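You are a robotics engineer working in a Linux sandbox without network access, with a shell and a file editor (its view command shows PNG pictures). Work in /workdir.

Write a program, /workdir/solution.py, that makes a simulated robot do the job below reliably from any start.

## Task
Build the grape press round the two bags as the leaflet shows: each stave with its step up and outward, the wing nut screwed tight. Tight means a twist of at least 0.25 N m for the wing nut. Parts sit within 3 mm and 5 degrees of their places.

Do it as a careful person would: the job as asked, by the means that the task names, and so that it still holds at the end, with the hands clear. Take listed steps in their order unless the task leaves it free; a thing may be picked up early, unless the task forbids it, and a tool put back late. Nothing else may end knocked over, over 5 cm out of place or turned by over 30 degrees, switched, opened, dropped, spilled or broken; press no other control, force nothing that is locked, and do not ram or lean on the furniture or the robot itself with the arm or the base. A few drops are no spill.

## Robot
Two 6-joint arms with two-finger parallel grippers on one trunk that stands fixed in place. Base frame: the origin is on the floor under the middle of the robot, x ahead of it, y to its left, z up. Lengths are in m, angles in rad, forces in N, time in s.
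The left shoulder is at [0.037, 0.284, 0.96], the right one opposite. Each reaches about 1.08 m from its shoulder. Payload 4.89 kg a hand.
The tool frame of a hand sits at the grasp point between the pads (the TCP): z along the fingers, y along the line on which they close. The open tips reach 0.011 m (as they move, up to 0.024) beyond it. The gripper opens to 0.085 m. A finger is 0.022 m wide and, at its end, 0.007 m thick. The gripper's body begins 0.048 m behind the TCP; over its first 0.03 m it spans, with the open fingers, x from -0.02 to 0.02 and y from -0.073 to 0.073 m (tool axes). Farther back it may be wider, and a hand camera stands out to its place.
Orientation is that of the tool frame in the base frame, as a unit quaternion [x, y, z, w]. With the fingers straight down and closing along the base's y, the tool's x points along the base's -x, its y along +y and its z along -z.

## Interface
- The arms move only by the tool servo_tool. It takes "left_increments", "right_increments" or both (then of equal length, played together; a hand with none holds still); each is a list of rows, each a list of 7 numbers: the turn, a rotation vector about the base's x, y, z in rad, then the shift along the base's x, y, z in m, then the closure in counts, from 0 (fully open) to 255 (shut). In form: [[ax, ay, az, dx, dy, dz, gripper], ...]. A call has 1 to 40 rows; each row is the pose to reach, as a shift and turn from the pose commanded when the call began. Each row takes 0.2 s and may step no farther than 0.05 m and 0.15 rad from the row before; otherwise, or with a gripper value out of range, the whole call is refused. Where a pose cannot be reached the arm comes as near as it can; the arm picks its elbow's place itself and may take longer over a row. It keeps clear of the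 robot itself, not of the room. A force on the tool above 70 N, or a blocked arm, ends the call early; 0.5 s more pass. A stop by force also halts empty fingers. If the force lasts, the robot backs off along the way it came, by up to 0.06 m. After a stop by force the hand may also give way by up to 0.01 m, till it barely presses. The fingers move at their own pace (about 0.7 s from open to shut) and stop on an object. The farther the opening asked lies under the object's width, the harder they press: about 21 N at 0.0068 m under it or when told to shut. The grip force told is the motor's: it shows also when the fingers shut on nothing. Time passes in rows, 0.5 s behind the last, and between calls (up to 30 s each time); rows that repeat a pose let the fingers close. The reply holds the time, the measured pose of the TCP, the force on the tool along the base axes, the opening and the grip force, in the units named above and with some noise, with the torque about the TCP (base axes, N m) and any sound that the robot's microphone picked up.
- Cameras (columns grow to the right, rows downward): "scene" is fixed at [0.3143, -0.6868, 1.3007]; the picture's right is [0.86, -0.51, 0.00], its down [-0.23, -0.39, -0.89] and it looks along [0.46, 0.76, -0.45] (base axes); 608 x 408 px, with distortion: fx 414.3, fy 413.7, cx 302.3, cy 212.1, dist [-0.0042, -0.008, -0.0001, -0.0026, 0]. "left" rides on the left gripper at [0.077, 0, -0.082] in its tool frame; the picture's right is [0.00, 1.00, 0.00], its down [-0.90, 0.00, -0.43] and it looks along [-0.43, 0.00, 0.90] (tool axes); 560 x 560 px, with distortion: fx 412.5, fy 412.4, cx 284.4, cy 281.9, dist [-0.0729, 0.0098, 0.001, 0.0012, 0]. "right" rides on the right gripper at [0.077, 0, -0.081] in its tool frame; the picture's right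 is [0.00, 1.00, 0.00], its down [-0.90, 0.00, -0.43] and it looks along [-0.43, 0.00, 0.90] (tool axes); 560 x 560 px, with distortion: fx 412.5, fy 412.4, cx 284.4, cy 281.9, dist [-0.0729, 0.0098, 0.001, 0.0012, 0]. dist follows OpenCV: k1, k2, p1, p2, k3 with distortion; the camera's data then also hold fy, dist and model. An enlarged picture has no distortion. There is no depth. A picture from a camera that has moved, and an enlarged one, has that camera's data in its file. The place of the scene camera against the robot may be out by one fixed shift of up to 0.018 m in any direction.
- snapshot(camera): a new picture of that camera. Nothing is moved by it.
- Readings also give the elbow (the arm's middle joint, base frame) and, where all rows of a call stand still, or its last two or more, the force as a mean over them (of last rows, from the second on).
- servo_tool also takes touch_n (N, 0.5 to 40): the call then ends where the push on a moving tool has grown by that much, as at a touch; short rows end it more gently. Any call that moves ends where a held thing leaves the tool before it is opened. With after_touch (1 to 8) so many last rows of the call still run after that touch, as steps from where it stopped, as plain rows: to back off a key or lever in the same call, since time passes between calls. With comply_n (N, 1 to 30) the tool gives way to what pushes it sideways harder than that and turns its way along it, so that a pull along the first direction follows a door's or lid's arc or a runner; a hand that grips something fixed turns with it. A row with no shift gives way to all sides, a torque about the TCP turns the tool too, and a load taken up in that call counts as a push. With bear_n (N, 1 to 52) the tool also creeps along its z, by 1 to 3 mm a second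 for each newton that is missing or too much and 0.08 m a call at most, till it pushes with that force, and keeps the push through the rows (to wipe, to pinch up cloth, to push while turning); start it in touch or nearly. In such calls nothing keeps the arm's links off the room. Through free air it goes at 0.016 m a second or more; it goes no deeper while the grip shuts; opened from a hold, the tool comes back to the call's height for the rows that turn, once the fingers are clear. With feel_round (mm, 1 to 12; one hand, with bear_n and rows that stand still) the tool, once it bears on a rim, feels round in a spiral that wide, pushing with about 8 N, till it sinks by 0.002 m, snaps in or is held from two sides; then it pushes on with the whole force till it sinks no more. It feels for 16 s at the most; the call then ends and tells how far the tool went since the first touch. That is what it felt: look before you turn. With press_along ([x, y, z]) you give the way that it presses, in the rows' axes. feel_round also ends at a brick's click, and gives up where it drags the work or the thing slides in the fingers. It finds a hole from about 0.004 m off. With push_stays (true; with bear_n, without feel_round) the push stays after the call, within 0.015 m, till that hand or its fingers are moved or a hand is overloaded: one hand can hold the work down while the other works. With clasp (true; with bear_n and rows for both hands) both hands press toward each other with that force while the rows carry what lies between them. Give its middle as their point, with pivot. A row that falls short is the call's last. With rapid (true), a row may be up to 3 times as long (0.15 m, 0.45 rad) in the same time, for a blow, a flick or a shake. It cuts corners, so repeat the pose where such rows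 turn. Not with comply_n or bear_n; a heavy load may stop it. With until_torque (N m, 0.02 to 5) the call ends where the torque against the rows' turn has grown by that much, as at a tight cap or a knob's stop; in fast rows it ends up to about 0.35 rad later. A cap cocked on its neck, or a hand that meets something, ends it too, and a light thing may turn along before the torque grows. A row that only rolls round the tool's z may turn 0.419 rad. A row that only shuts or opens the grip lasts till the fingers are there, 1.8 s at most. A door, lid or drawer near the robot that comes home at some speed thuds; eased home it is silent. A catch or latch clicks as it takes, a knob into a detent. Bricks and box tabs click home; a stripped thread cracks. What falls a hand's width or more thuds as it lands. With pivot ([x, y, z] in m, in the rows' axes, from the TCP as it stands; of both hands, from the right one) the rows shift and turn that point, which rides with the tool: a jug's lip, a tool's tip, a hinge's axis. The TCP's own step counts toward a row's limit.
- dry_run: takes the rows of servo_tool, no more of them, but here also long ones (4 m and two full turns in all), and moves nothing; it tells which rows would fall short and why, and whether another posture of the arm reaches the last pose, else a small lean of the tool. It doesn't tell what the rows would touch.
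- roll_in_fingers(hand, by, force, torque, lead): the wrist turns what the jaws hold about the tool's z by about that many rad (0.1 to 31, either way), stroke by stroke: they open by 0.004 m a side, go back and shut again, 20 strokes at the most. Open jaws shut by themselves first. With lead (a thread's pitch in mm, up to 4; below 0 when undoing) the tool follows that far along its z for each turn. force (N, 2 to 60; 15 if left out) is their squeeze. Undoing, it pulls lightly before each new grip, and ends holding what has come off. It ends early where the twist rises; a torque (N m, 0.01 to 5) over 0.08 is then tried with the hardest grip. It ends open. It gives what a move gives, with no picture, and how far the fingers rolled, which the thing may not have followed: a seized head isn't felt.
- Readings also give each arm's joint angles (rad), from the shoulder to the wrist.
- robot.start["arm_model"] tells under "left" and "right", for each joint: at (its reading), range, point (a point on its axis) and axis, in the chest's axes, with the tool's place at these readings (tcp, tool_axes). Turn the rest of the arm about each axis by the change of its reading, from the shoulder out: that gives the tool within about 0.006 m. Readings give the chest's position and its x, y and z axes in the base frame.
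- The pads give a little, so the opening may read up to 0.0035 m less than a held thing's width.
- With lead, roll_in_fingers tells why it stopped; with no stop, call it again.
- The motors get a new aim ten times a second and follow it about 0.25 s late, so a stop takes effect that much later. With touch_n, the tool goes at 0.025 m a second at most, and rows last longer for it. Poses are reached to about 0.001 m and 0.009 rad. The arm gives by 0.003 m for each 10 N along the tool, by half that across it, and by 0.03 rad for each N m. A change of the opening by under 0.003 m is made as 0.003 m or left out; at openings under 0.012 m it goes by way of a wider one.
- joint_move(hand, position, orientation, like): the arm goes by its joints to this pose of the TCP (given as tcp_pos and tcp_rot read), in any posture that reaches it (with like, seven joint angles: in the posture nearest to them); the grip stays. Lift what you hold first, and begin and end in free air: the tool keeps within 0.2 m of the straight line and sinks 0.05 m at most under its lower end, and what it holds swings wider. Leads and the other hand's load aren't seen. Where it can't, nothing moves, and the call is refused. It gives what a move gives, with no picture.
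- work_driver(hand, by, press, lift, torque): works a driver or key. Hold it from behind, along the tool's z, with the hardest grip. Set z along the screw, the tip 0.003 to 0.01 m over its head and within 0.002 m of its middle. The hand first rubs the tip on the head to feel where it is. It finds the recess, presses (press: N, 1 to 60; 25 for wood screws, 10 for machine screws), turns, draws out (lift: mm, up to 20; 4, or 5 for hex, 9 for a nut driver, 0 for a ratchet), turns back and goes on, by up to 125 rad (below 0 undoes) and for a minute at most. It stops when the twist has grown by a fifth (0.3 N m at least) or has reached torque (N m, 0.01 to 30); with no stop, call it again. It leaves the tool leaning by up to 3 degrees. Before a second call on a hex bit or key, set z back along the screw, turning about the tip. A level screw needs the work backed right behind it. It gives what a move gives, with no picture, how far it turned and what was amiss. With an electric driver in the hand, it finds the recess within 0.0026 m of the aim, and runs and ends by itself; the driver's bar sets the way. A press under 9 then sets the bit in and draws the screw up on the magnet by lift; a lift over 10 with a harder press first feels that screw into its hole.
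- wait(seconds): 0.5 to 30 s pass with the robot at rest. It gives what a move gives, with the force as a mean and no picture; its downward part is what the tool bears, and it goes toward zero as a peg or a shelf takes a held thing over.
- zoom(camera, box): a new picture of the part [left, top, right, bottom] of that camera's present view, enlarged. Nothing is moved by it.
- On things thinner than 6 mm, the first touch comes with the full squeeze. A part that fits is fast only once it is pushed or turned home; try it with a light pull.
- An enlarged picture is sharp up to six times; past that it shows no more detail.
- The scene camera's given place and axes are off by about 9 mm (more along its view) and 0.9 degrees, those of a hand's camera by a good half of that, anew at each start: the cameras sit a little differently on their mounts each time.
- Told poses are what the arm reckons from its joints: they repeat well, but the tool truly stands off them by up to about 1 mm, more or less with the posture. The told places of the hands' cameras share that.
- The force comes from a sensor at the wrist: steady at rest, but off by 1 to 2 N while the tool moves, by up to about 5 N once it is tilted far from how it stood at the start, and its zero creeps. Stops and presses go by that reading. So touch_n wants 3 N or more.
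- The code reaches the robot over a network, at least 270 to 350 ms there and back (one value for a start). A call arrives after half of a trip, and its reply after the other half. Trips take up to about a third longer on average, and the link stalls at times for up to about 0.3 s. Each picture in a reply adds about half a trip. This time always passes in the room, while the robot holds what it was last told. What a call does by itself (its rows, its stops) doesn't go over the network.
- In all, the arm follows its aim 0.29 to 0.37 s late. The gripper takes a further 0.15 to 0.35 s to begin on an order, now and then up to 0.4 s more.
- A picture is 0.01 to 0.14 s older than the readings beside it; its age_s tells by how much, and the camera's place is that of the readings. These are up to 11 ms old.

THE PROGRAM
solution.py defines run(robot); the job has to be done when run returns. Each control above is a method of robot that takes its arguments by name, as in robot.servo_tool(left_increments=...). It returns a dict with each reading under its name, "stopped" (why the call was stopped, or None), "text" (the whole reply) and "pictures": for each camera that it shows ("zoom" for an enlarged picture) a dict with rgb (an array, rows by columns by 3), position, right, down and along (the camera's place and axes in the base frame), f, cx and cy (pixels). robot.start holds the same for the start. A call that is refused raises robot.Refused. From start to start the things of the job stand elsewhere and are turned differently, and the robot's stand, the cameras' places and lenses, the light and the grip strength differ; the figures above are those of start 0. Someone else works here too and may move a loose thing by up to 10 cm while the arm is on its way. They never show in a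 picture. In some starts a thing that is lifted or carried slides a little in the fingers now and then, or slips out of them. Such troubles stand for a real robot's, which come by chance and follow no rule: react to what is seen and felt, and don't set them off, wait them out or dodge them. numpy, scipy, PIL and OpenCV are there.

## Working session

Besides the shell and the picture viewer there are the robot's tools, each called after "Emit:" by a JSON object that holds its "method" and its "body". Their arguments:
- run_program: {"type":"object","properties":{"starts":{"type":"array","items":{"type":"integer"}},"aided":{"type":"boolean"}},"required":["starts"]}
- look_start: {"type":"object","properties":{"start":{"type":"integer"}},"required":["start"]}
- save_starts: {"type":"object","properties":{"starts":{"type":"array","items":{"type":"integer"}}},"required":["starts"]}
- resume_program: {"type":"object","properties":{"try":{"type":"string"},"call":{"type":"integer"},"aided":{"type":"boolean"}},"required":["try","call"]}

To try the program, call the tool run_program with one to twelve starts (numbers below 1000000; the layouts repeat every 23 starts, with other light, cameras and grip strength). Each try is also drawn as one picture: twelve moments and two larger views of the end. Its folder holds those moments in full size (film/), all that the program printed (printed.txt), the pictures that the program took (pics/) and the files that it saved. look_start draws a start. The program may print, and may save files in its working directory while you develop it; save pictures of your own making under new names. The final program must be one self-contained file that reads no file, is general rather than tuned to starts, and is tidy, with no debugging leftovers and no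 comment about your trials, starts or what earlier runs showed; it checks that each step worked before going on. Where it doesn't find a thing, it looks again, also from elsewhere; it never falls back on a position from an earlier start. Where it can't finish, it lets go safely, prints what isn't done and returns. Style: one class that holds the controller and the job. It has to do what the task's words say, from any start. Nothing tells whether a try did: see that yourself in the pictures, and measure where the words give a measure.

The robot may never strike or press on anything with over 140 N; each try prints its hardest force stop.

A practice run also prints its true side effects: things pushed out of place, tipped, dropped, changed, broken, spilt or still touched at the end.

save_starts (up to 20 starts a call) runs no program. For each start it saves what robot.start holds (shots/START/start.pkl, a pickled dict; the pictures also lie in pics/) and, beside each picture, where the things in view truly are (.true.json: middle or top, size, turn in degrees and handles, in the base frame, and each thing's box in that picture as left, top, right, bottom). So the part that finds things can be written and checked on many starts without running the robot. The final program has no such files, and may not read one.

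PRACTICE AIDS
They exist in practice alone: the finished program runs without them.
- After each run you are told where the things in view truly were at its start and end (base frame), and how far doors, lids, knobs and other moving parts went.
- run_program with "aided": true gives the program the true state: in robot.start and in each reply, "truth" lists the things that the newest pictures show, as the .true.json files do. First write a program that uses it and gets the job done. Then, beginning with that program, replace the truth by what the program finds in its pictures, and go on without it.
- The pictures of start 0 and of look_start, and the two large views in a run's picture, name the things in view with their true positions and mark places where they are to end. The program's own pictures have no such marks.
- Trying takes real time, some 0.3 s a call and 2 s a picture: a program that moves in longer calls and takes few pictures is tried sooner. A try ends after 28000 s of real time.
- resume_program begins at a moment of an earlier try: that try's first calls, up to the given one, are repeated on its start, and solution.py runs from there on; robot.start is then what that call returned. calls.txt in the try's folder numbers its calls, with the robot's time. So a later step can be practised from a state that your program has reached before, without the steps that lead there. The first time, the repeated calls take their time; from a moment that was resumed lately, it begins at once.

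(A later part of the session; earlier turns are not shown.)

```bash
cd /workdir; cat src/00_head* src/05_init* src/10_geometry* src/20_arm*
```

```text
"""Builds the grape press: bags, staves, hoop, boards, block and wing nut, in the leaflet's order.

Every part is known as a set of convex pieces. These serve to find it in the hand cameras'
pictures (colour first, then its outline), to plan grips that are in reach and clear of the rest,
and to see how it sits in the fingers and in the press. Poses are 4 x 4 matrices in the base frame.
"""
from itertools import takewhile
from types import SimpleNamespace as Record

import cv2
import numpy as np
from numpy.linalg import inv, norm
from scipy.optimize import least_squares, linear_sum_assignment
from scipy.spatial import ConvexHull
from scipy.spatial.transform import Rotation

HANDS = ("left", "right")
TABLE = 0.74                          # height of the table top
TABLE_EDGE = 0.605                    # its near edge
MID_TABLE = 0.82                      # parts are raised here where they can be, so that one that falls stays on the table
TIPPING = (0.72, 0.83)                # between these x a part may be set on its edge
LEAFLET = 1.01                        # about where the leaflet's stand begins
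AREA = (0.58, 1.16, -0.66, 0.78)      # where parts may lie: x from, x to, y from, y to

# The press, from the table up; its x axis points away from the spout.
FLOOR = 0.034
RING_TOP = 0.0535
SPINDLE_TOP = 0.181
THREAD_TOP = 0.170                    # where the nut comes to rest before it is turned
SOCKET_RADIUS = 0.061
BAG_TOP = FLOOR + 0.068
STEP_TOP = FLOOR + 0.084
STAVE_TOP = FLOOR + 0.108
BATTEN_TOP = BAG_TOP + 0.028
BLOCK_TOP = BATTEN_TOP + 0.030
STAVE_PITCH = 0.036                   # between the slots of a rack
RACK_FLOOR = 0.006
RACK_TOP = 0.0255
THREAD_PITCH = 0.002
TWIST = 0.25                          # that the nut needs, in N m

TRAVEL = TABLE + SPINDLE_TOP + 0.014  # nothing that travels hangs lower than this
SAG = 0.025                           # more, for a bare hand or a wide part, which may swing down
FULL_REACH = 0.808                    # from shoulder to wrist, with the elbow still a little bent
WRIST_OFFSET = 0.134                  # of the wrist from the arm's plane, inward
FULL_ROLL = 2.95                      # of the last joint, either way
STEEPEST = 1.0                        # lean of the tool, with the wrist still clear of the table
OPEN = 0.085
RELEASE = 0.005                       # how much wider than a part the fingers open to let it go
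SURE = 0.6                            # the share of an outline that must lie on edges for a thing to count as seen
TRIES = 20                            # at getting one part to its place
SEARCHES = 3                          # of the whole table for a part that isn't to be seen
SHIFTS = (0, 0.04, -0.04)             # of the viewpoints, from one look at the table to the next
SEARCH = np.array([(0, 0), (0, 0), (1, 0), (-1, 0), (0, 1), (0, -1), (2, 0), (-2, 0)])   # tries at a hole
LEANS = np.radians([0] + [side * lean for lean in (4, 7, 10, 14, 18, 23, 28, 34, 40, 46) for side in (1, -1)])
SLANTS = (0, -0.13, 0.13, -0.24, 0.24)

COUNT = {"rack": 2, "board": 2, "block": 1, "bag": 2, "hoop": 1, "nut": 1, "stave": 12}
ENTRY = {"bag": RING_TOP, "stave": RING_TOP, "hoop": STAVE_TOP, "board": STAVE_TOP,
         "block": SPINDLE_TOP, "nut": SPINDLE_TOP}      # where a part's foot meets its guides
COLOUR = {"press": "red", "nut": "red", "bag": "purple", "hoop": "black",
          "stave": "wood", "board": "wood", "block": "wood", "rack": "wood", "tie": "wood"}


class GrapePress:
    def __init__(self, robot):
        self.robot = robot
        self.shapes = self.part_shapes()
        self.tool, self.width, self.reading = {}, {}, None
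        self.note(robot.start)
        self.opening = dict.fromkeys(HANDS, OPEN)           # as ordered
        self.held = dict.fromkeys(HANDS)                    # the part in a hand, and its pose in the tool frame
        self.shoulder = {hand: np.add(robot.start["chest position"], robot.start["arm_model"][hand]["point"][0])
                         for hand in HANDS}
        self.mount = {hand: inv(self.tool[hand]) @ self.told_camera(robot.start["pictures"][hand]) for hand in HANDS}
        self.mount_error = {hand: np.eye(4) for hand in HANDS}
        self.calibrated = set()
        self.grey = {}
        self.clouds = {}
        self.random = np.random.default_rng(0)
        self.failed = []                                    # tool poses at which a fallen part couldn't be had
        self.press = {}                                     # its pose as each arm reckons it
        self.things = []                                    # all else on the table

    # ------------------------------------------------------------------ geometry

    @staticmethod
    def pose(at=(0, 0, 0), yaw=0.0, turn=None):
        """A pose from a position and a yaw, or a rotation vector."""
        T = np.eye(4)
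        T[:3, :3] = cv2.Rodrigues(np.array((0, 0, yaw) if turn is None else turn, float))[0]
        T[:3, 3] = at
        return T

    @staticmethod
    def put(T, points):
        return np.asarray(points, float) @ T[:3, :3].T + T[:3, 3]

    @staticmethod
    def turn_of(T):
        return Rotation.from_matrix(T[:3, :3]).as_rotvec()

    @staticmethod
    def yaw_of(T):
        return np.arctan2(T[1, 0], T[0, 0])

    @classmethod
    def near(cls, A, B, distance, angle):
        return norm(A[:3, 3] - B[:3, 3]) < distance and norm(cls.turn_of(inv(A) @ B)) < angle

    @staticmethod
    def wrap(angle):
        return (angle + np.pi) % (2 * np.pi) - np.pi

    @staticmethod
    def prism(outline, low, high):
        """Corners of an upright prism, from measures in mm."""
        return np.array([(x, y, z) for z in (low, high) for x, y in outline]) / 1000

    @classmethod
    def box(cls, xs, ys, zs):
        return cls.prism([(x, y) for x in xs for y in ys], *zs)

    @staticmethod
    def arc(radius, corners, half=np.pi):
        angles = np.linspace(-half, half, corners + 1)
        return np.c_[radius * np.cos(angles), radius * np.sin(angles)]

    @classmethod
    def part_shapes(cls):
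        """Convex pieces of each kind of thing. Bags and boards have their origin on the press's axis."""
        prism, box, arc = cls.prism, cls.box, cls.arc

        def segment(radius, flat):
            return arc(radius, 16, np.arccos(flat / radius))

        inner, outer = arc(64.2, 36), arc(66.7, 36)
        spout = prism(arc(6, 12), -117, -90)[:, [2, 0, 1]] + (0, 0, 0.035)
        wing = np.r_[box((-4, 4), (15, 26.5), (12, 30.5)), box((-2, 2), (13, 29), (12, 30.5)),
                     box((-2, 2), (15, 26.5), (9.5, 33))]
        sack = arc(1, 20, np.pi / 2)
        feet = [cls.put(cls.pose(yaw=k * 2 * np.pi / 3), box((70, 122), (-11, 11), (0, 4))) for k in range(3)]
        return {
            "press": [np.r_[prism(arc(96, 48), 32, 47.4), prism(arc(90, 48), 27, 32)],
                      cls.put(cls.pose(yaw=np.pi / 12), prism(arc(72, 12), 30, RING_TOP * 1000)),
                      prism(arc(7, 12), 30, SPINDLE_TOP * 1000), spout] + feet,
            "bag": [np.r_[prism(sack * (38.3, 46.6) + (10.4, 0), 3.5, 62), prism(sack * (36, 45) + (11, 0), 1, 64.6),
                          prism(sack * (20, 25) + (13, 0), 0, 66.6)]],
            "tie": [prism(arc(4.7, 16) + (24, 0), 64.7, 68.2),
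                    prism(np.r_[arc(0.75, 6) + (24.3, -6.3), arc(0.75, 6) + (28.3, -21.3)], 66.4, 67.2)],
            "stave": [box((-5, 5), (-12.5, 12.5), (0, 84)),
                      np.r_[box((-5, 1), (-12.5, 12.5), (84, 103)), box((-5, -2), (-12.5, 12.5), (103, 108))]],
            "rack": [box((-21, 21), (-104.7, 104.7), (0, 25.5))],
            "hoop": [prism(np.r_[inner[k:k + 2], outer[k:k + 2]], 0, 15.5) for k in range(36)]
                    + [box((-5.8, 5.8), (side * 66, side * 89.6), (0.5, 15)) for side in (-1, 1)],
            "board": [prism(segment(53.4, 8.8), 0, 11.6), box((18, 30), (-30, 30), (11.6, 27.4))],
            "block": [prism(arc(29, 32), 0, 30)],
            "nut": [prism(arc(20, 24), 0, 4.7), prism(arc(14, 24), 4.7, 26)] + [wing, wing * (1, -1, 1)],
        }

    @staticmethod
    def tip(width):
        """How far the finger tips reach beyond the tool's centre point at this opening."""
        return np.sqrt(0.0575 ** 2 - (width / 2 - 0.0055) ** 2) - 0.033

    @classmethod
    def hand_shape(cls, width):
        """Convex pieces of the hand at this opening, in the tool frame; the two pads come first."""
        box, y, z = cls.box, width * 500, cls.tip(width) * 1000
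        elbow_y, elbow_z = np.interp(y, (0, 20, 42.5), (56, 62, 63)), np.interp(y, (0, 20, 42.5), (-63, -74, -87))
        knuckle = box((-14.5, 14.5), (y + 1, y + 14), (z - 50, z - 38))
        joint = box((-14.5, 14.5), (y + 19, y + 31), (z - 57, z - 45))
        finger = [box((-11, 11), (y, y + 7.5), (z - 38, z)),
                  box((-7.5, 7.5), (y + 7, y + 13), (z - 38, z - 6)), np.r_[knuckle, joint],
                  np.r_[knuckle, box((-19.5, 19.5), (7, 20), (-84, -62))],
                  np.r_[joint, box((-14, 14), (elbow_y - 24, elbow_y + 7), (elbow_z - 7, elbow_z + 6))]]
        return [piece * (1, side, 1) for piece in finger for side in (1, -1)] + [
            np.r_[box((-18, 18), (-23, 23), (-60, -48)), box((-21, 21), (-44, 44), (-105, -76))],
            cls.prism(cls.arc(41, 12), -200, -92), cls.prism(cls.arc(62, 12), -300, -185),
            box((-57, -28), (-18, 18), (-130, -88)), box((35, 102), (-16, 16), (-130, -84))]

    @staticmethod
    def surface(piece, step):
        """Points spread over the faces of a convex piece, its corners among them."""
        points = [piece]
        for a, b, c in piece[ConvexHull(piece).simplices]:
            count = int(max(norm(b - a), norm(c - a), norm(c - b)) / step) + 1
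            u, v = np.mgrid[:count + 1, :count + 1]
            points.append(a + (np.outer(u[u + v <= count], b - a) + np.outer(v[u + v <= count], c - a)) / count)
        points = np.vstack(points)
        return np.vstack([piece, points[np.unique(np.round(points / step), axis=0, return_index=True)[1]]])

    @staticmethod
    def walls(pieces):
        """Pieces as they hinder a hand that comes from above: the lines round each one's plan, and its top."""
        return [(ConvexHull(piece[:, :2]).equations, piece[:, 2].max()) for piece in pieces]

    @staticmethod
    def room(points, walls):
        """The least level distance from the points to what stands higher than they are; below zero if they meet."""
        points = points[np.argsort(points[:, 2])]
        room = 0.05
        for lines, top in walls:
            lower = points[:np.searchsorted(points[:, 2], top + 0.0004), :2]
            if len(lower):
                room = min(room, (lines[:, :2] @ lower.T + lines[:, 2:]).max(axis=0).min())
        return room

    # ------------------------------------------------------------------ the arms

    def note(self, reading):
        self.reading = reading
        for hand in HANDS:
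            turn = Rotation.from_quat(reading[hand + "_tcp_rot"]).as_rotvec()
            self.tool[hand] = self.pose(reading[hand + "_tcp_pos"], turn=turn)
            self.width[hand] = max(reading[hand + "_width"], 0.0)
        return reading

    @classmethod
    def tool_pose(cls, at, yaw=0.0, lean=(0, 0)):
        """Fingers down and the camera on the robot's side, turned by yaw, then leant by a level rotation vector."""
        return cls.pose(at, turn=(*lean, 0)) @ cls.pose(yaw=yaw) @ np.diag([-1.0, 1, -1, 1])

    def wrist(self, hand, T):
        """The arm's level way ahead for a tool pose, the way of its last link but one, and where that link begins."""
        axis = T[..., :3, 2]
        centre = T[..., :3, 3] - 0.242 * axis
        span = centre - self.shoulder[hand]
        aside = np.arcsin(WRIST_OFFSET / np.maximum(norm(span[..., :2], axis=-1), 0.2))
        heading = np.arctan2(span[..., 1], span[..., 0]) + (aside if hand == "left" else -aside)
        ahead = np.stack([np.cos(heading), np.sin(heading), 0 * heading], axis=-1)
        link = np.cross(axis, np.cross((0, 0, 1), ahead))
        link /= norm(link, axis=-1, keepdims=True)
        return ahead, link, centre - 0.1 * link

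    def posture(self, hand, T):
        """The distance from shoulder to wrist and the last joint's roll that a tool pose takes, and the arm's heading."""
        ahead, link, wrist = self.wrist(hand, T)
        span = wrist - self.shoulder[hand]
        roll = np.arctan2(-(link * T[..., :3, 1]).sum(-1), -(link * T[..., :3, 0]).sum(-1))
        return np.hypot((span * ahead).sum(-1), span[..., 2]), roll, np.arctan2(ahead[..., 1], ahead[..., 0])

    def arm_clear(self, hand, T, walls):
        """Whether the wrist and the forearm, which hang low behind a leaning tool, pass over these things."""
        ahead, _, wrist = self.wrist(hand, T)
        outward = np.cross((0, 0, 1 if hand == "left" else -1), ahead)
        underside = [wrist + WRIST_OFFSET * (out * outward - back * ahead) - (0, 0, 0.08)
                     for out, back in ((0, 0), (0.5, 0), (1, 0), (1, 0.5), (1, 1))]
        return self.room(np.array(underside), walls) > 0.04

    def reaches(self, hand, T, spare=0.0):
        stretch, roll, _ = self.posture(hand, T)
        return (stretch < FULL_REACH - spare) & (abs(roll) < FULL_ROLL)

    def lowest(self, hand):
        """Points in the tool frame that may hang lowest: the pads, the camera and what is held."""
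        pieces = self.hand_shape(self.width[hand])
        points = pieces[:4] + pieces[-2:]
        if self.held[hand]:
            points.append(self.put(self.held[hand].seat, np.vstack(self.shapes[self.held[hand].part.kind])))
        return np.vstack(points)

    def within_reach(self, hand, T, points):
        """The pose, leant away from the shoulder about its lowest point as far as the arm's length asks."""
        leant = T
        for angle in np.arange(0.01, 0.8, 0.01):
            stretch, _, heading = self.posture(hand, leant)
            if stretch <= FULL_REACH:
                break
            hanging = self.put(T, points)
            foot = hanging[hanging[:, 2] < hanging[:, 2].min() + 0.004].mean(axis=0)
            leant = self.pose(foot, turn=angle * np.array([np.sin(heading), -np.cos(heading), 0])) @ self.pose(-foot) @ T
            leant[2, 3] += max(0, hanging[:, 2].min() - self.put(leant, points)[:, 2].min() - 0.002)
        return leant

    def raised(self, hand, T, level=None):
        """The pose moved up, where need be, till nothing on the hand hangs below that level, or that of travel."""
        if level is None:
            level = TRAVEL + (0 if self.held[hand] and self.held[hand].part.kind == "stave" else SAG)
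        return self.above(T, max(0, level - self.put(T, self.lowest(hand))[:, 2].min()))

    def way(self, hand, goals, step, turn=0.1, start=None):
        """Poses from the present one through the goals, the wrist rolling within its range."""
        def numbers(T):
            swing = np.cross((0, 0, -1), T[:3, 2])
            lean = swing * np.arccos(np.clip(-T[2, 2], -1, 1)) / max(norm(swing), 1e-9)
            yaw = self.yaw_of(self.pose(turn=-lean) @ T @ np.diag([-1.0, 1, -1, 1]))
            _, roll, heading = self.posture(hand, T)
            return np.r_[T[:3, 3], heading + roll + self.wrap(yaw - heading - roll), lean[:2]]

        poses, points, here = [], self.lowest(hand), numbers(self.tool[hand] if start is None else start)
        for goal in goals:
            there = numbers(goal)
            count = int(max(norm((there - here)[:3]) / step, norm((there - here)[3:]) / turn)) + 1
            for v in np.linspace(here, there, count + 1)[1:]:
                poses.append(self.within_reach(hand, self.tool_pose(v[:3], v[3], v[4:]), points))
            here = there
        return poses

    def play(self, ways, **options):
        """Runs the hands through their poses, together; a number among them sets a new opening."""
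        longest = (0.14, 0.42) if options.get("rapid") else (0.048, 0.145)
        ways = {hand: list(way) for hand, way in ways.items()}
        while any(ways.values()):
            rows = {}
            for hand, way in ways.items():
                start, last, rows[hand] = self.tool[hand], np.zeros(6), []
                while way and len(rows[hand]) < 36:
                    goal = way.pop(0)
                    if np.isscalar(goal):
                        self.opening[hand], row = goal, last
                    else:
                        turn = self.turn_of(goal @ inv(start))
                        other = turn * (1 - 2 * np.pi / max(norm(turn), 1e-9))
                        row = np.r_[min(turn, other, key=lambda t: norm(t - last[:3])), goal[:3, 3] - start[:3, 3]]
                    count = int(max(norm((row - last)[3:]) / longest[0], norm((row - last)[:3]) / longest[1])) + 1
                    rows[hand] += [[*map(float, r), self.closure(hand)] for r in np.linspace(last, row, count + 1)[1:]]
                    last = row
                    if norm(last[:3]) > 3.6:
                        break
            length = max(map(len, rows.values()))
            increments = {hand + "_increments": r + r[-1:] * (length - len(r)) for hand, r in rows.items() if r}
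            if self.note(self.robot.servo_tool(**increments, **options))["stopped"]:
                break
        return self.reading["stopped"]

    def closure(self, hand):
        return int(round(255 * (1 - np.clip(self.opening[hand], 0, OPEN) / OPEN)))

    def travel(self, goals):
        """Brings hands to these poses by a way that clears the things on the table. Tells whether they got there."""
        ways = {hand: [] for hand in goals}
        for hand, goal in goals.items():
            corners = [self.tool[hand], self.raised(hand, self.tool[hand]), self.raised(hand, goal), goal]
            for start, end in zip(corners, corners[1:]):
                if not np.allclose(start, end, atol=1e-3):
                    leg = self.way(hand, [end], 0.055, 0.3, start)
                    ways[hand] += leg + leg[-1:]
        self.play(ways, rapid=True)
        return all(self.near(self.tool[hand], way[-1], 0.01, 0.1) for hand, way in ways.items() if way)

    def park(self, hand):
        """Takes a hand out of the other's way."""
        aside = self.tool_pose((0.60, 0.55 if hand == "left" else -0.55, 1.10))
        return self.near(self.tool[hand], aside, 0.02, 0.2) or self.travel({hand: aside})

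    def go(self, hand, goal):
        """Brings one hand to a pose, once the other is out of its way."""
        return self.park(HANDS[hand == "left"]) and self.travel({hand: goal})

    def withdraw(self):
        """Opens and parks both hands, beginning with the one that is farther across."""
        self.opening = dict.fromkeys(HANDS, OPEN)
        for hand in sorted(HANDS, key=lambda hand: self.tool[hand][1, 3] / self.shoulder[hand][1]):
            self.park(hand)

    def above(self, T, height):
        return self.pose((0, 0, height)) @ T
```

```bash
cd /workdir; cat src/30_pictures* src/40_finding*
```

```text
    # ------------------------------------------------------------------ pictures

    def look(self, hand):
        view = self.view_of(hand, self.robot.snapshot(camera=hand)["pictures"][hand])
        self.tool[hand] = view.tool
        return view

    def view_of(self, hand, picture):
        """A picture without its distortion, with the camera's told pose and the hand's outline in it."""
        focus = np.array([picture["f"], picture.get("fy", picture["f"])])
        middle = np.array([picture["cx"], picture["cy"]])
        K = np.array([[focus[0], 0, middle[0]], [0, focus[1], middle[1]], [0, 0, 1]])
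        size = picture["rgb"].shape[1::-1]
        maps = cv2.initUndistortRectifyMap(K, np.array(picture.get("dist", [0] * 5), float), None, K, size, cv2.CV_32FC1)
        rgb = cv2.remap(picture["rgb"].astype(np.float32), *maps, cv2.INTER_CUBIC, borderMode=cv2.BORDER_REPLICATE)
        told = self.told_camera(picture)
        view = Record(hand=hand, rgb=cv2.GaussianBlur(rgb, (0, 0), 0.6), focus=focus, middle=middle, told=told,
                      tool=told @ inv(self.mount[hand]), colours=None)
        fingers = [self.put(view.tool, piece) for piece in self.hand_shape(self.width[hand])[:8]]
        rim = 5 if hand in self.calibrated else 45
        view.hidden = cv2.dilate(self.render(view, fingers), np.ones((rim, rim), np.uint8)) > 0
        return view

    @staticmethod
    def told_camera(picture):
        T = np.eye(4)
        axes = np.array([picture["right"], picture["down"], picture["along"]]).T
        T[:3, :3], T[:3, 3] = Rotation.from_matrix(axes).as_matrix(), picture["position"]
        return T

    def camera(self, view):
        return view.told @ self.mount_error[view.hand]

    def project(self, view, points):
        camera = self.camera(view)
        local = (np.asarray(points) - camera[:3, 3]) @ camera[:3, :3]
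        return local[..., :2] / np.maximum(local[..., 2:], 0.01) * view.focus + view.middle

    def render(self, view, pieces):
        mask = np.zeros(view.rgb.shape[:2], np.uint8)
        for piece in pieces:
            corners = np.clip(self.project(view, piece), -5000, 5000).astype(np.float32)
            cv2.fillConvexPoly(mask, np.round(cv2.convexHull(corners) * 16).astype(np.int32), 1, shift=4)
        return mask

    @staticmethod
    def sample(image, pixels, outside=0):
        """The image's values at an array of pixel positions."""
        if not pixels.size:
            return np.zeros(pixels.shape[:-1] + image.shape[2:])
        at = pixels.astype(np.float32).reshape(len(pixels), -1, 2)
        values = cv2.remap(image, at, None, cv2.INTER_LINEAR, borderMode=cv2.BORDER_CONSTANT, borderValue=outside)
        return values.reshape(pixels.shape[:-1] + image.shape[2:])

    def in_sight(self, view, pixels):
        return self.sample(view.hidden.astype(np.float32), pixels, outside=1) < 0.01

    def table_grid(self, area, step, height):
        x, y = np.meshgrid(np.arange(area[0], area[1], step), np.arange(area[2], area[3], step), indexing="ij")
        return np.dstack([x, y, np.full_like(x, TABLE + height)])

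    def balance(self, views):
        """Takes the table's colour in these views of one camera as that camera's grey."""
        grid = self.table_grid((0.66, 1.0, -0.5, 0.6), 0.01, 0).reshape(-1, 3)
        pixels = [self.project(view, grid) for view in views]
        colours = np.vstack([self.sample(v.rgb, p[self.in_sight(v, p)]) for v, p in zip(views, pixels)])
        self.grey[views[0].hand] = np.median(colours, axis=0).astype(np.float32)

    def colours(self, view):
        """How much each pixel looks like each material, from 0 to 1."""
        if view.colours is None:
            balanced = cv2.GaussianBlur(view.rgb, (0, 0), 0.7) / self.grey[view.hand]
            hue, saturation, value = cv2.split(cv2.cvtColor(np.maximum(balanced, 1e-3), cv2.COLOR_RGB2HSV))
            hue = np.where(hue > 180, hue - 360, hue)

            def rise(x, low, high):
                return np.clip((x - low) / (high - low), 0, 1)

            strong = rise(saturation * value, 0.025, 0.05)
            view.colours = {
                "red": strong * rise(hue, -16, -8) * rise(hue, 15, 10) * rise(saturation, 0.2, 0.42),
                "purple": strong * rise(hue, -85, -70) * rise(hue, -10, -18) * rise(saturation, 0.07, 0.16),
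                "black": rise(value, 0.68, 0.48) * rise(saturation * value, 0.11, 0.06),
                "wood": strong * rise(hue, 9, 15) * rise(hue, 58, 48) * rise(saturation, 0.1, 0.21)}
        return view.colours

    # ------------------------------------------------------------------ fitting shapes to pictures

    def uncovered(self, view, points, others):
        """Which points the camera sees past these convex pieces, each given by the planes of its faces."""
        eye, clear = self.camera(view)[:3, 3], np.ones(len(points), bool)
        for planes in others:
            slope = (points - eye) @ planes[:, :3].T
            crossing = (0.0008 - planes[:, 3] - planes[:, :3] @ eye) / np.where(slope == 0, 1e-12, slope)
            clear &= np.where(slope < 0, crossing, 0).max(axis=1) >= np.where(slope < 0, 1, crossing).min(axis=1).clip(max=0.995)
        return clear

    def outline(self, view, pieces, T, others=()):
        """Points on a shape's outline in this view (in its own frame), and the outward normals there."""
        points, normals = [], []
        for piece in pieces:
            pixels = self.project(view, self.put(T, piece))
            a = cv2.convexHull(pixels.astype(np.float32), returnPoints=False)[:, 0]
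            b = np.roll(a, -1)
            along = pixels[b] - pixels[a]
            length = norm(along, axis=1)
            ends = np.cumsum(length)
            marks = np.linspace(0, ends[-1], int(np.clip(ends[-1] / 3, 4, 400)), endpoint=False) + 0.5
            edge = np.minimum(np.searchsorted(ends, marks), len(a) - 1)
            left = ((ends[edge] - marks) / np.maximum(length[edge], 1e-6))[:, None]
            points.append(piece[a[edge]] * left + piece[b[edge]] * (1 - left))
            normals.append(along[edge][:, ::-1] * (1, -1) / np.maximum(length[edge], 1e-6)[:, None])
        points, normals = np.vstack(points), np.vstack(normals)
        pixels = self.project(view, self.put(T, points))
        body = self.render(view, [self.put(T, piece) for piece in pieces]).astype(np.float32)
        keep = (self.sample(body, pixels + 2.5 * normals) < 0.3) & self.in_sight(view, pixels)
        keep[keep] = self.uncovered(view, self.put(T, points[keep]), others)
        return points[keep], normals[keep]

    def edges(self, view, pixels, normals, span, colour=None):
        """The likeliest edge along each normal: where it lies and how far it can be trusted, from 0 to 1."""
        steps = np.arange(-span - 2.5, span + 2.6, 0.5)
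        line = pixels[:, None] + normals[:, None] * steps[:, None]
        profile = self.sample(view.rgb, line) / self.grey[view.hand]
        strength = norm(profile[:, 4:] - profile[:, :-4], axis=2)[:, 2:-2]
        score = np.sqrt(strength[:, 1:-1]) * np.exp(-0.5 * (steps[5:-5] / span) ** 2)
        score *= (strength[:, 1:-1] >= strength[:, 2:]) & (strength[:, 1:-1] > strength[:, :-2])
        score *= self.in_sight(view, line[:, 10:]) & self.in_sight(view, line[:, :-10])
        fits = np.ones_like(score)
        if colour:
            likeness = self.sample(self.colours(view)[colour], line)
            fits = likeness[:, 1:-9] * (1 - 0.7 * likeness[:, 10:])
        rows, best = np.arange(len(pixels)), np.argmax(score * fits, axis=1)
        before, peak, after = (strength[rows, best + k] for k in range(3))
        offset = steps[5 + best] + 0.25 * np.clip((after - before) / (2 * peak - before - after + 1e-6), -1, 1)
        trust = np.clip(peak / 0.1 - 0.3, 0, 1) * np.sqrt(fits[rows, best]) * (score[rows, best] > 0)
        return pixels + normals * offset[:, None], trust

    def observe(self, view, kind, pieces, T, span, others=()):
        """Points on a shape's edges and their normals in the view; where the picture has them, how surely,
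        and by how many pixels the real thing may depart from the shape."""
        def found(points, normals, colour, lumps=0.0):
            placed = self.put(T, points)
            slack = lumps * view.focus[0] / norm(placed - view.told[:3, 3], axis=1)
            reach = max(span, 2 * np.median(slack)) if len(slack) else span
            return points, normals, *self.edges(view, self.project(view, placed), normals, reach, colour), slack

        seen = [found(*self.outline(view, pieces, T, others), COLOUR[kind], 0.001 * (kind == "bag"))]
        if kind == "bag" and T[2, 2] > 0.5:
            seen.append(found(*self.outline(view, self.shapes["tie"], T, others), "wood"))
        if kind == "board" and T[2, 2] > 0.5:
            seen.append(found(*self.outline(view, pieces[1:], T, others), None))
        if kind == "press" and span < 3:
            rims, tangents = self.socket_rims()
            clear = self.uncovered(view, self.put(T, rims), others)
            pixels = self.project(view, self.put(T, rims[clear]))
            along = self.project(view, self.put(T, (rims + 1e-3 * tangents)[clear])) - pixels
            seen.append(found(rims[clear], along[:, ::-1] * (1, -1) / norm(along, axis=1, keepdims=True), None))
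        return (view, *map(np.concatenate, zip(*seen)))

    def fit(self, views, kind, T, spread, spans=(12, 6, 3, 2), others=(), pieces=None, frame=None):
        """Moves a shape until its outline lies on the pictures' edges.

        spread tells how far it may be off: shifts along the frame's axes, then turns about them (by default,
        the base's axes at its middle). Returns the pose and its support: the share of the outline that lies on
        an edge, with more weight on the stretches that tell where the shape is.
        """
        pieces = self.shapes[kind] if pieces is None else pieces
        frame = self.pose(self.put(T, np.vstack(pieces).mean(axis=0))) if frame is None else frame
        others = [ConvexHull(piece).equations for piece in others]
        local, change, prior = inv(frame) @ T, np.zeros(6), np.diag(1 / np.square(spread))

        def moved(c):
            return frame @ self.pose(c[:3], turn=c[3:]) @ local

        def misses(c):
            return np.concatenate([((self.project(v, self.put(moved(c), p)) - q) * n).sum(axis=1)
                                   for v, p, n, q, *_ in seen])

        for span in spans:
            seen = [self.observe(view, kind, pieces, T, span, others) for view in views]
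            trust, slack = (np.concatenate([item[k] for item in seen]) for k in (4, 5))
            if len(trust) < 15:
                return T, 0.0
            miss, step = misses(change), np.zeros(6)
            slopes = np.array([(misses(change + 1e-5 * axis) - miss) / 1e-5 for axis in np.eye(6)]).T
            for scale in (span, span / 2, span / 4, span / 4):
                weights = trust / (1 + ((miss + slopes @ step) / np.maximum(scale, slack)) ** 2)
                weighted = slopes.T * weights / np.maximum(max(1.5, span / 2), 3 * slack) ** 2
                step = -np.linalg.solve(weighted @ slopes + prior, weighted @ miss + prior @ change)
            change += step
            T = moved(change)
        on_edge = (trust > 0.25) & (abs(misses(change)) < 1.5 + slack)
        telling = norm(slopes * spread, axis=1) / (1.5 + slack)
        return T, on_edge @ telling / telling.sum()
    # ------------------------------------------------------------------ finding things

    def footprints(self, views, colour, levels, step):
        """A map of where something of this colour may stand that reaches through both levels."""
        total, count = 0, 0
        for view in views:
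            layers = [self.project(view, self.table_grid(AREA, step, level)) for level in levels]
            seen = self.in_sight(view, layers[0]) & self.in_sight(view, layers[1])
            total += seen * np.minimum(*(self.sample(self.colours(view)[colour], layer) for layer in layers))
            count += seen
        return (total / np.maximum(count, 1)).astype(np.float32)

    def detect(self, views, kind, step=0.002):
        """Poses at which a thing of this kind, standing on the table, matches a coloured patch; the best first."""
        pieces = self.shapes[kind]
        corners = np.vstack(pieces)
        levels = (0.032, 0.046) if kind == "press" else corners[:, 2].max() * np.array([0.15, 0.6])
        middle = np.r_[(corners.min(axis=0) + corners.max(axis=0))[:2] / 2, 0]
        half = int(norm((corners - middle)[:, :2], axis=1).max() / step) + 7
        stamps = []
        for yaw in np.arange(0, 2 * np.pi, np.pi / 24):
            turned = self.pose(yaw=yaw) @ self.pose(-middle)
            fine = np.zeros((4 * half + 2,) * 2, np.uint8)
            for piece in pieces:
                cells = (self.put(turned, piece)[:, 1::-1] / step + half) * 2 + 0.5
                cv2.fillConvexPoly(fine, np.round(cv2.convexHull(cells.astype(np.float32)) * 16).astype(np.int32), 1, shift=4)
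            inside = cv2.resize(fine.astype(np.float32), None, fx=0.5, fy=0.5, interpolation=cv2.INTER_AREA)
            band = abs(cv2.distanceTransform((inside < 0.5).astype(np.uint8), cv2.DIST_L2, 3) - 3.5) < 2
            stamps.append((turned, (inside / inside.sum() - 0.8 * band / band.sum()).astype(np.float32)))
        field = self.footprints(views, COLOUR[kind], levels, step)
        padded = np.pad(field, half)
        count, _, stats, _ = cv2.connectedComponentsWithStats(cv2.dilate((field > 0.35).astype(np.uint8), np.ones((5, 5))))
        found = []
        for left, top, width, height, cells in stats[1:count]:
            if cells < 0.5 * inside.sum():
                continue
            patch = padded[top:top + height + 2 * half, left:left + width + 2 * half]
            scores = np.array([cv2.matchTemplate(patch, stamp, cv2.TM_CCORR) for _, stamp in stamps])
            for _ in range(3):
                k, i, j = np.unravel_index(np.argmax(scores), scores.shape)
                if scores[k, i, j] > 0.25:
                    at = (AREA[0] + (top + i) * step, AREA[2] + (left + j) * step, TABLE)
                    found.append((scores[k, i, j], self.pose(at) @ stamps[k][0]))
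                scores[:, max(i - 15, 0):i + 16, max(j - 15, 0):j + 16] = 0
        return sorted(found, key=lambda item: -item[0])

    @staticmethod
    def socket_rims():
        """Points on the inner and outer top edges of the ring of sockets, and the edges' directions."""
        angles, along = np.repeat(np.arange(12) * np.pi / 6, 7), np.tile(np.linspace(-0.012, 0.012, 7), 12)
        out = np.c_[np.cos(angles), np.sin(angles), 0 * angles]
        tangents = np.cross((0, 0, 1), out)
        points = [out * radius + tangents * along[:, None] + (0, 0, RING_TOP) for radius in (0.0526, 0.0695)]
        return np.vstack(points), np.vstack([tangents] * 2)

    def calibrate(self, hand, views, press):
        """Finds how the hand's camera really sits, and the press with it, from views with different turns."""
        spread = np.array([0.008] * 3 + [0.015] * 3 + [0.05, 0.05, 0.3])
        guess = np.zeros(9)

        def adopt(x):
            self.mount_error[hand] = self.pose(x[:3], turn=x[3:6])
            return press @ self.pose((x[6], x[7], 0), x[8])

        for span in (36, 20, 10, 5, 3, 2, 1.5, 1.5):
            T = adopt(guess)
            seen = [self.observe(view, "press", self.shapes["press"], T, span) for view in views]

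            def misses(x):
                moved = adopt(x)
                return np.concatenate([((self.project(v, self.put(moved, p)) - q) * n).sum(axis=1) * trust
                                       for v, p, n, q, trust, _ in seen] + [0.5 * x / spread])

            solved = least_squares(misses, guess, loss="cauchy", f_scale=span / 4, x_scale=spread, max_nfev=12)
            guess = solved.x
        self.press[hand] = adopt(guess)
        trusted = np.concatenate([item[4] for item in seen]) > 0.25
        return np.mean(trusted & (abs(solved.fun[:-9]) < 1))

    def facing(self, point, yaw, height, back=0.02):
        """A tool pose, its fingers at that height, from which the camera has the point well in view."""
        ahead = np.array([np.cos(yaw), np.sin(yaw), 0])
        return self.tool_pose(np.r_[point[:2], height] - back * ahead, yaw)

    def survey(self, shift=0.0):
        """Pictures of the whole table from above."""
        views = []
        self.withdraw()
        for left, right in ((0.52, -0.42), (0.20, -0.11)):
            self.travel({"left": self.tool_pose((0.73 + shift, left + shift, 1.13)),
                         "right": self.tool_pose((0.73 + shift, right + shift, 1.13))})
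            views += [self.look(hand) for hand in HANDS]
        return views

    def turned_press(self, views, press):
        """The press's pose, turned about its axis till the spout and the feet fall on red, with none beside them."""
        marks = [(-r, y, 0.035, -0.5 if y else 1) for r in (0.104, 0.108, 0.112) for y in (-0.013, 0, 0.013)]
        marks += [(*self.put(self.pose(yaw=k * 2 * np.pi / 3), (0.118, y, 0.004)), 1)
                  for k in range(3) for y in (-0.007, 0.007)]
        marks, yaws, score = np.array(marks), np.radians(np.arange(-180, 180, 2)), 0
        for view in views:
            seen, support = self.fit([view], "press", press, (0.02, 0.02, 1e-5, 1e-5, 1e-5, 1e-5), (20, 10, 5),
                                     pieces=self.shapes["press"][:1])
            points = np.array([self.put(seen @ self.pose(yaw=yaw), marks[:, :3]) for yaw in yaws])
            score += support * self.sample(self.colours(view)["red"], self.project(view, points)) @ marks[:, 3]
        spout_to_robot = 1 + 0.15 * np.cos(yaws + self.yaw_of(press))
        return press @ self.pose(yaw=yaws[np.argmax(score * spout_to_robot)])

    def find_press(self, views):
        """Finds the press, and calibrates both cameras on it."""
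        found = self.detect(views, "press")
        if not found or found[0][0] < 0.5:
            return False
        press = self.turned_press(views, found[0][1])
        for hand, side in (("right", 1), ("left", -1)):
            own = [view for view in views if view.hand == hand
                   and norm(view.tool[:2, 3] - press[:2, 3]) < 0.45]
            for yaw, height in ((-1.2, 1.0), (0.35, 0.955), (1.95, 0.97)):
                self.go(hand, self.facing(press[:3, 3], side * yaw, height))
                own.append(self.look(hand))
            if self.calibrate(hand, own, press) < 0.4:
                self.mount_error[hand] = np.eye(4)
                return False
            self.calibrated.add(hand)
            press = self.press[hand]
        return True

    def pieces(self, kind, T):
        return [self.put(T, piece) for piece in self.shapes[kind]]

    def middle(self, kind, T):
        corners = np.vstack(self.pieces(kind, T))
        return (corners.min(axis=0) + corners.max(axis=0)) / 2

    def surroundings(self, hand, spot, but=None, radius=0.15, with_press=True):
        """The convex pieces that come near a spot: of the press, and of all things but one."""
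        pieces = self.pieces("press", self.press[hand]) if with_press else []
        for thing in self.things:
            if thing is not but:
                pieces += self.pieces(thing.kind, thing.pose)
        return [piece for piece in pieces
                if norm(np.clip(spot[:2], piece[:, :2].min(axis=0), piece[:, :2].max(axis=0)) - spot[:2]) < radius]

    def slots(self, rack):
        return [rack.pose @ self.pose((0, (k - 2.5) * STAVE_PITCH, RACK_FLOOR), np.pi / 2) for k in range(6)]

    def steepest(self, views, spot, count=3):
        """The views that show a spot best: those that have it in sight, the most nearly above it first."""
        def slant(view):
            sight = view.told[:3, 3] - spot
            return norm(sight[:2]) / sight[2]

        showing = [view for view in views if self.in_sight(view, self.project(view, [spot]))[0]]
        return sorted(showing, key=slant)[:count] or views[:1]

    def best_fit(self, views, kind, T, turns, but=None, spread=0.008, spans=(14, 10, 6, 3, 2), pieces=None):
        """The best fit of a thing that stands on the table, begun from each of these turns about its middle."""
        spot = self.middle(kind, T)
        views = self.steepest(views, spot)
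        others = self.surroundings(views[0].hand, spot, but, 0.12)
        spread = (spread, spread, 1e-5, 1e-5, 1e-5, {"block": 1e-5, "stave": 0.05}.get(kind, 0.3))
        fits = [self.fit(views, kind, self.pose(spot, turn) @ self.pose(-spot) @ T, spread, spans, others, pieces)
                for turn in turns]
        return max(fits, key=lambda item: item[1])

    def find_staves(self, views, rack):
        """Lists the staves that stand in a rack, with the side that their steps are on."""
        def wooden(slot):
            points = self.put(slot, self.box((-1, 1), (-8, 8), (75, 98)))
            return np.mean([self.sample(self.colours(view)["wood"], self.project(view, points))
                            for view in self.steepest(views, points.mean(axis=0))]) > 0.6

        post = self.box((-5, 5), (-12.5, 12.5), (0, 95))
        posts = [self.put(inv(rack.pose) @ slot, post) for slot in self.slots(rack) if wooden(slot)]
        rack.pose, _ = self.best_fit(views, "rack", rack.pose, (0,), rack, pieces=self.shapes["rack"] + posts)
        staves = [Record(kind="stave", pose=slot, placed=False) for slot in self.slots(rack) if wooden(slot)]
        self.things += staves
        for stave in staves:
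            stave.pose, stave.support = self.best_fit(views, "stave", stave.pose, (0, np.pi), stave, 0.001, (4, 2, 2))
        for stave in sorted(staves, key=lambda stave: stave.support):
            if stave.support < SURE or self.missing("stave") < 0:
                self.forget(stave)

    def find_parts(self, views):
        """Adds to the list those of the missing things that stand on the table as they should."""
        for kind in COUNT:
            for score, T in self.detect(views, kind) if kind != "stave" and self.missing(kind) else ():
                if score < 0.5 or not self.missing(kind):
                    break
                spot = self.middle(kind, T)
                if self.room(spot[None] * (1, 1, 0), self.walls(self.surroundings("left", spot))) < 0.005:
                    continue
                turns = {"bag": np.arange(10) * np.pi / 5, "nut": (0, np.pi / 2)}.get(kind, (0,))
                T, support = self.best_fit(views, kind, T, turns)
                if support > (0.45 if kind == "rack" else SURE) and (kind != "bag" or self.tied(views, T) >= 0):
                    self.things.append(Record(kind=kind, pose=T, placed=False))
                    if kind == "rack":
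                        self.find_staves(views, self.things[-1])

    def review(self, views):
        """Strikes from the list the loose things that are no longer where they were; with a rack, its staves."""
        for thing in [thing for thing in self.things if not thing.placed]:
            T, support = self.best_fit(views, thing.kind, thing.pose, (0,), thing, 0.003, (8, 4, 2))
            if support < 0.5 or not self.near(T, thing.pose, 0.004, 0.1):
                self.forget(thing)
                for stave in self.every("stave") if thing.kind == "rack" else ():
                    if any(norm((stave.pose - slot)[:3, 3]) < 0.006 for slot in self.slots(thing)):
                        self.forget(stave)

    def every(self, kind):
        return [thing for thing in self.things if thing.kind == kind]

    def missing(self, kind):
        return COUNT[kind] - len(self.every(kind))

    def forget(self, thing):
        self.things = [other for other in self.things if other is not thing]
```

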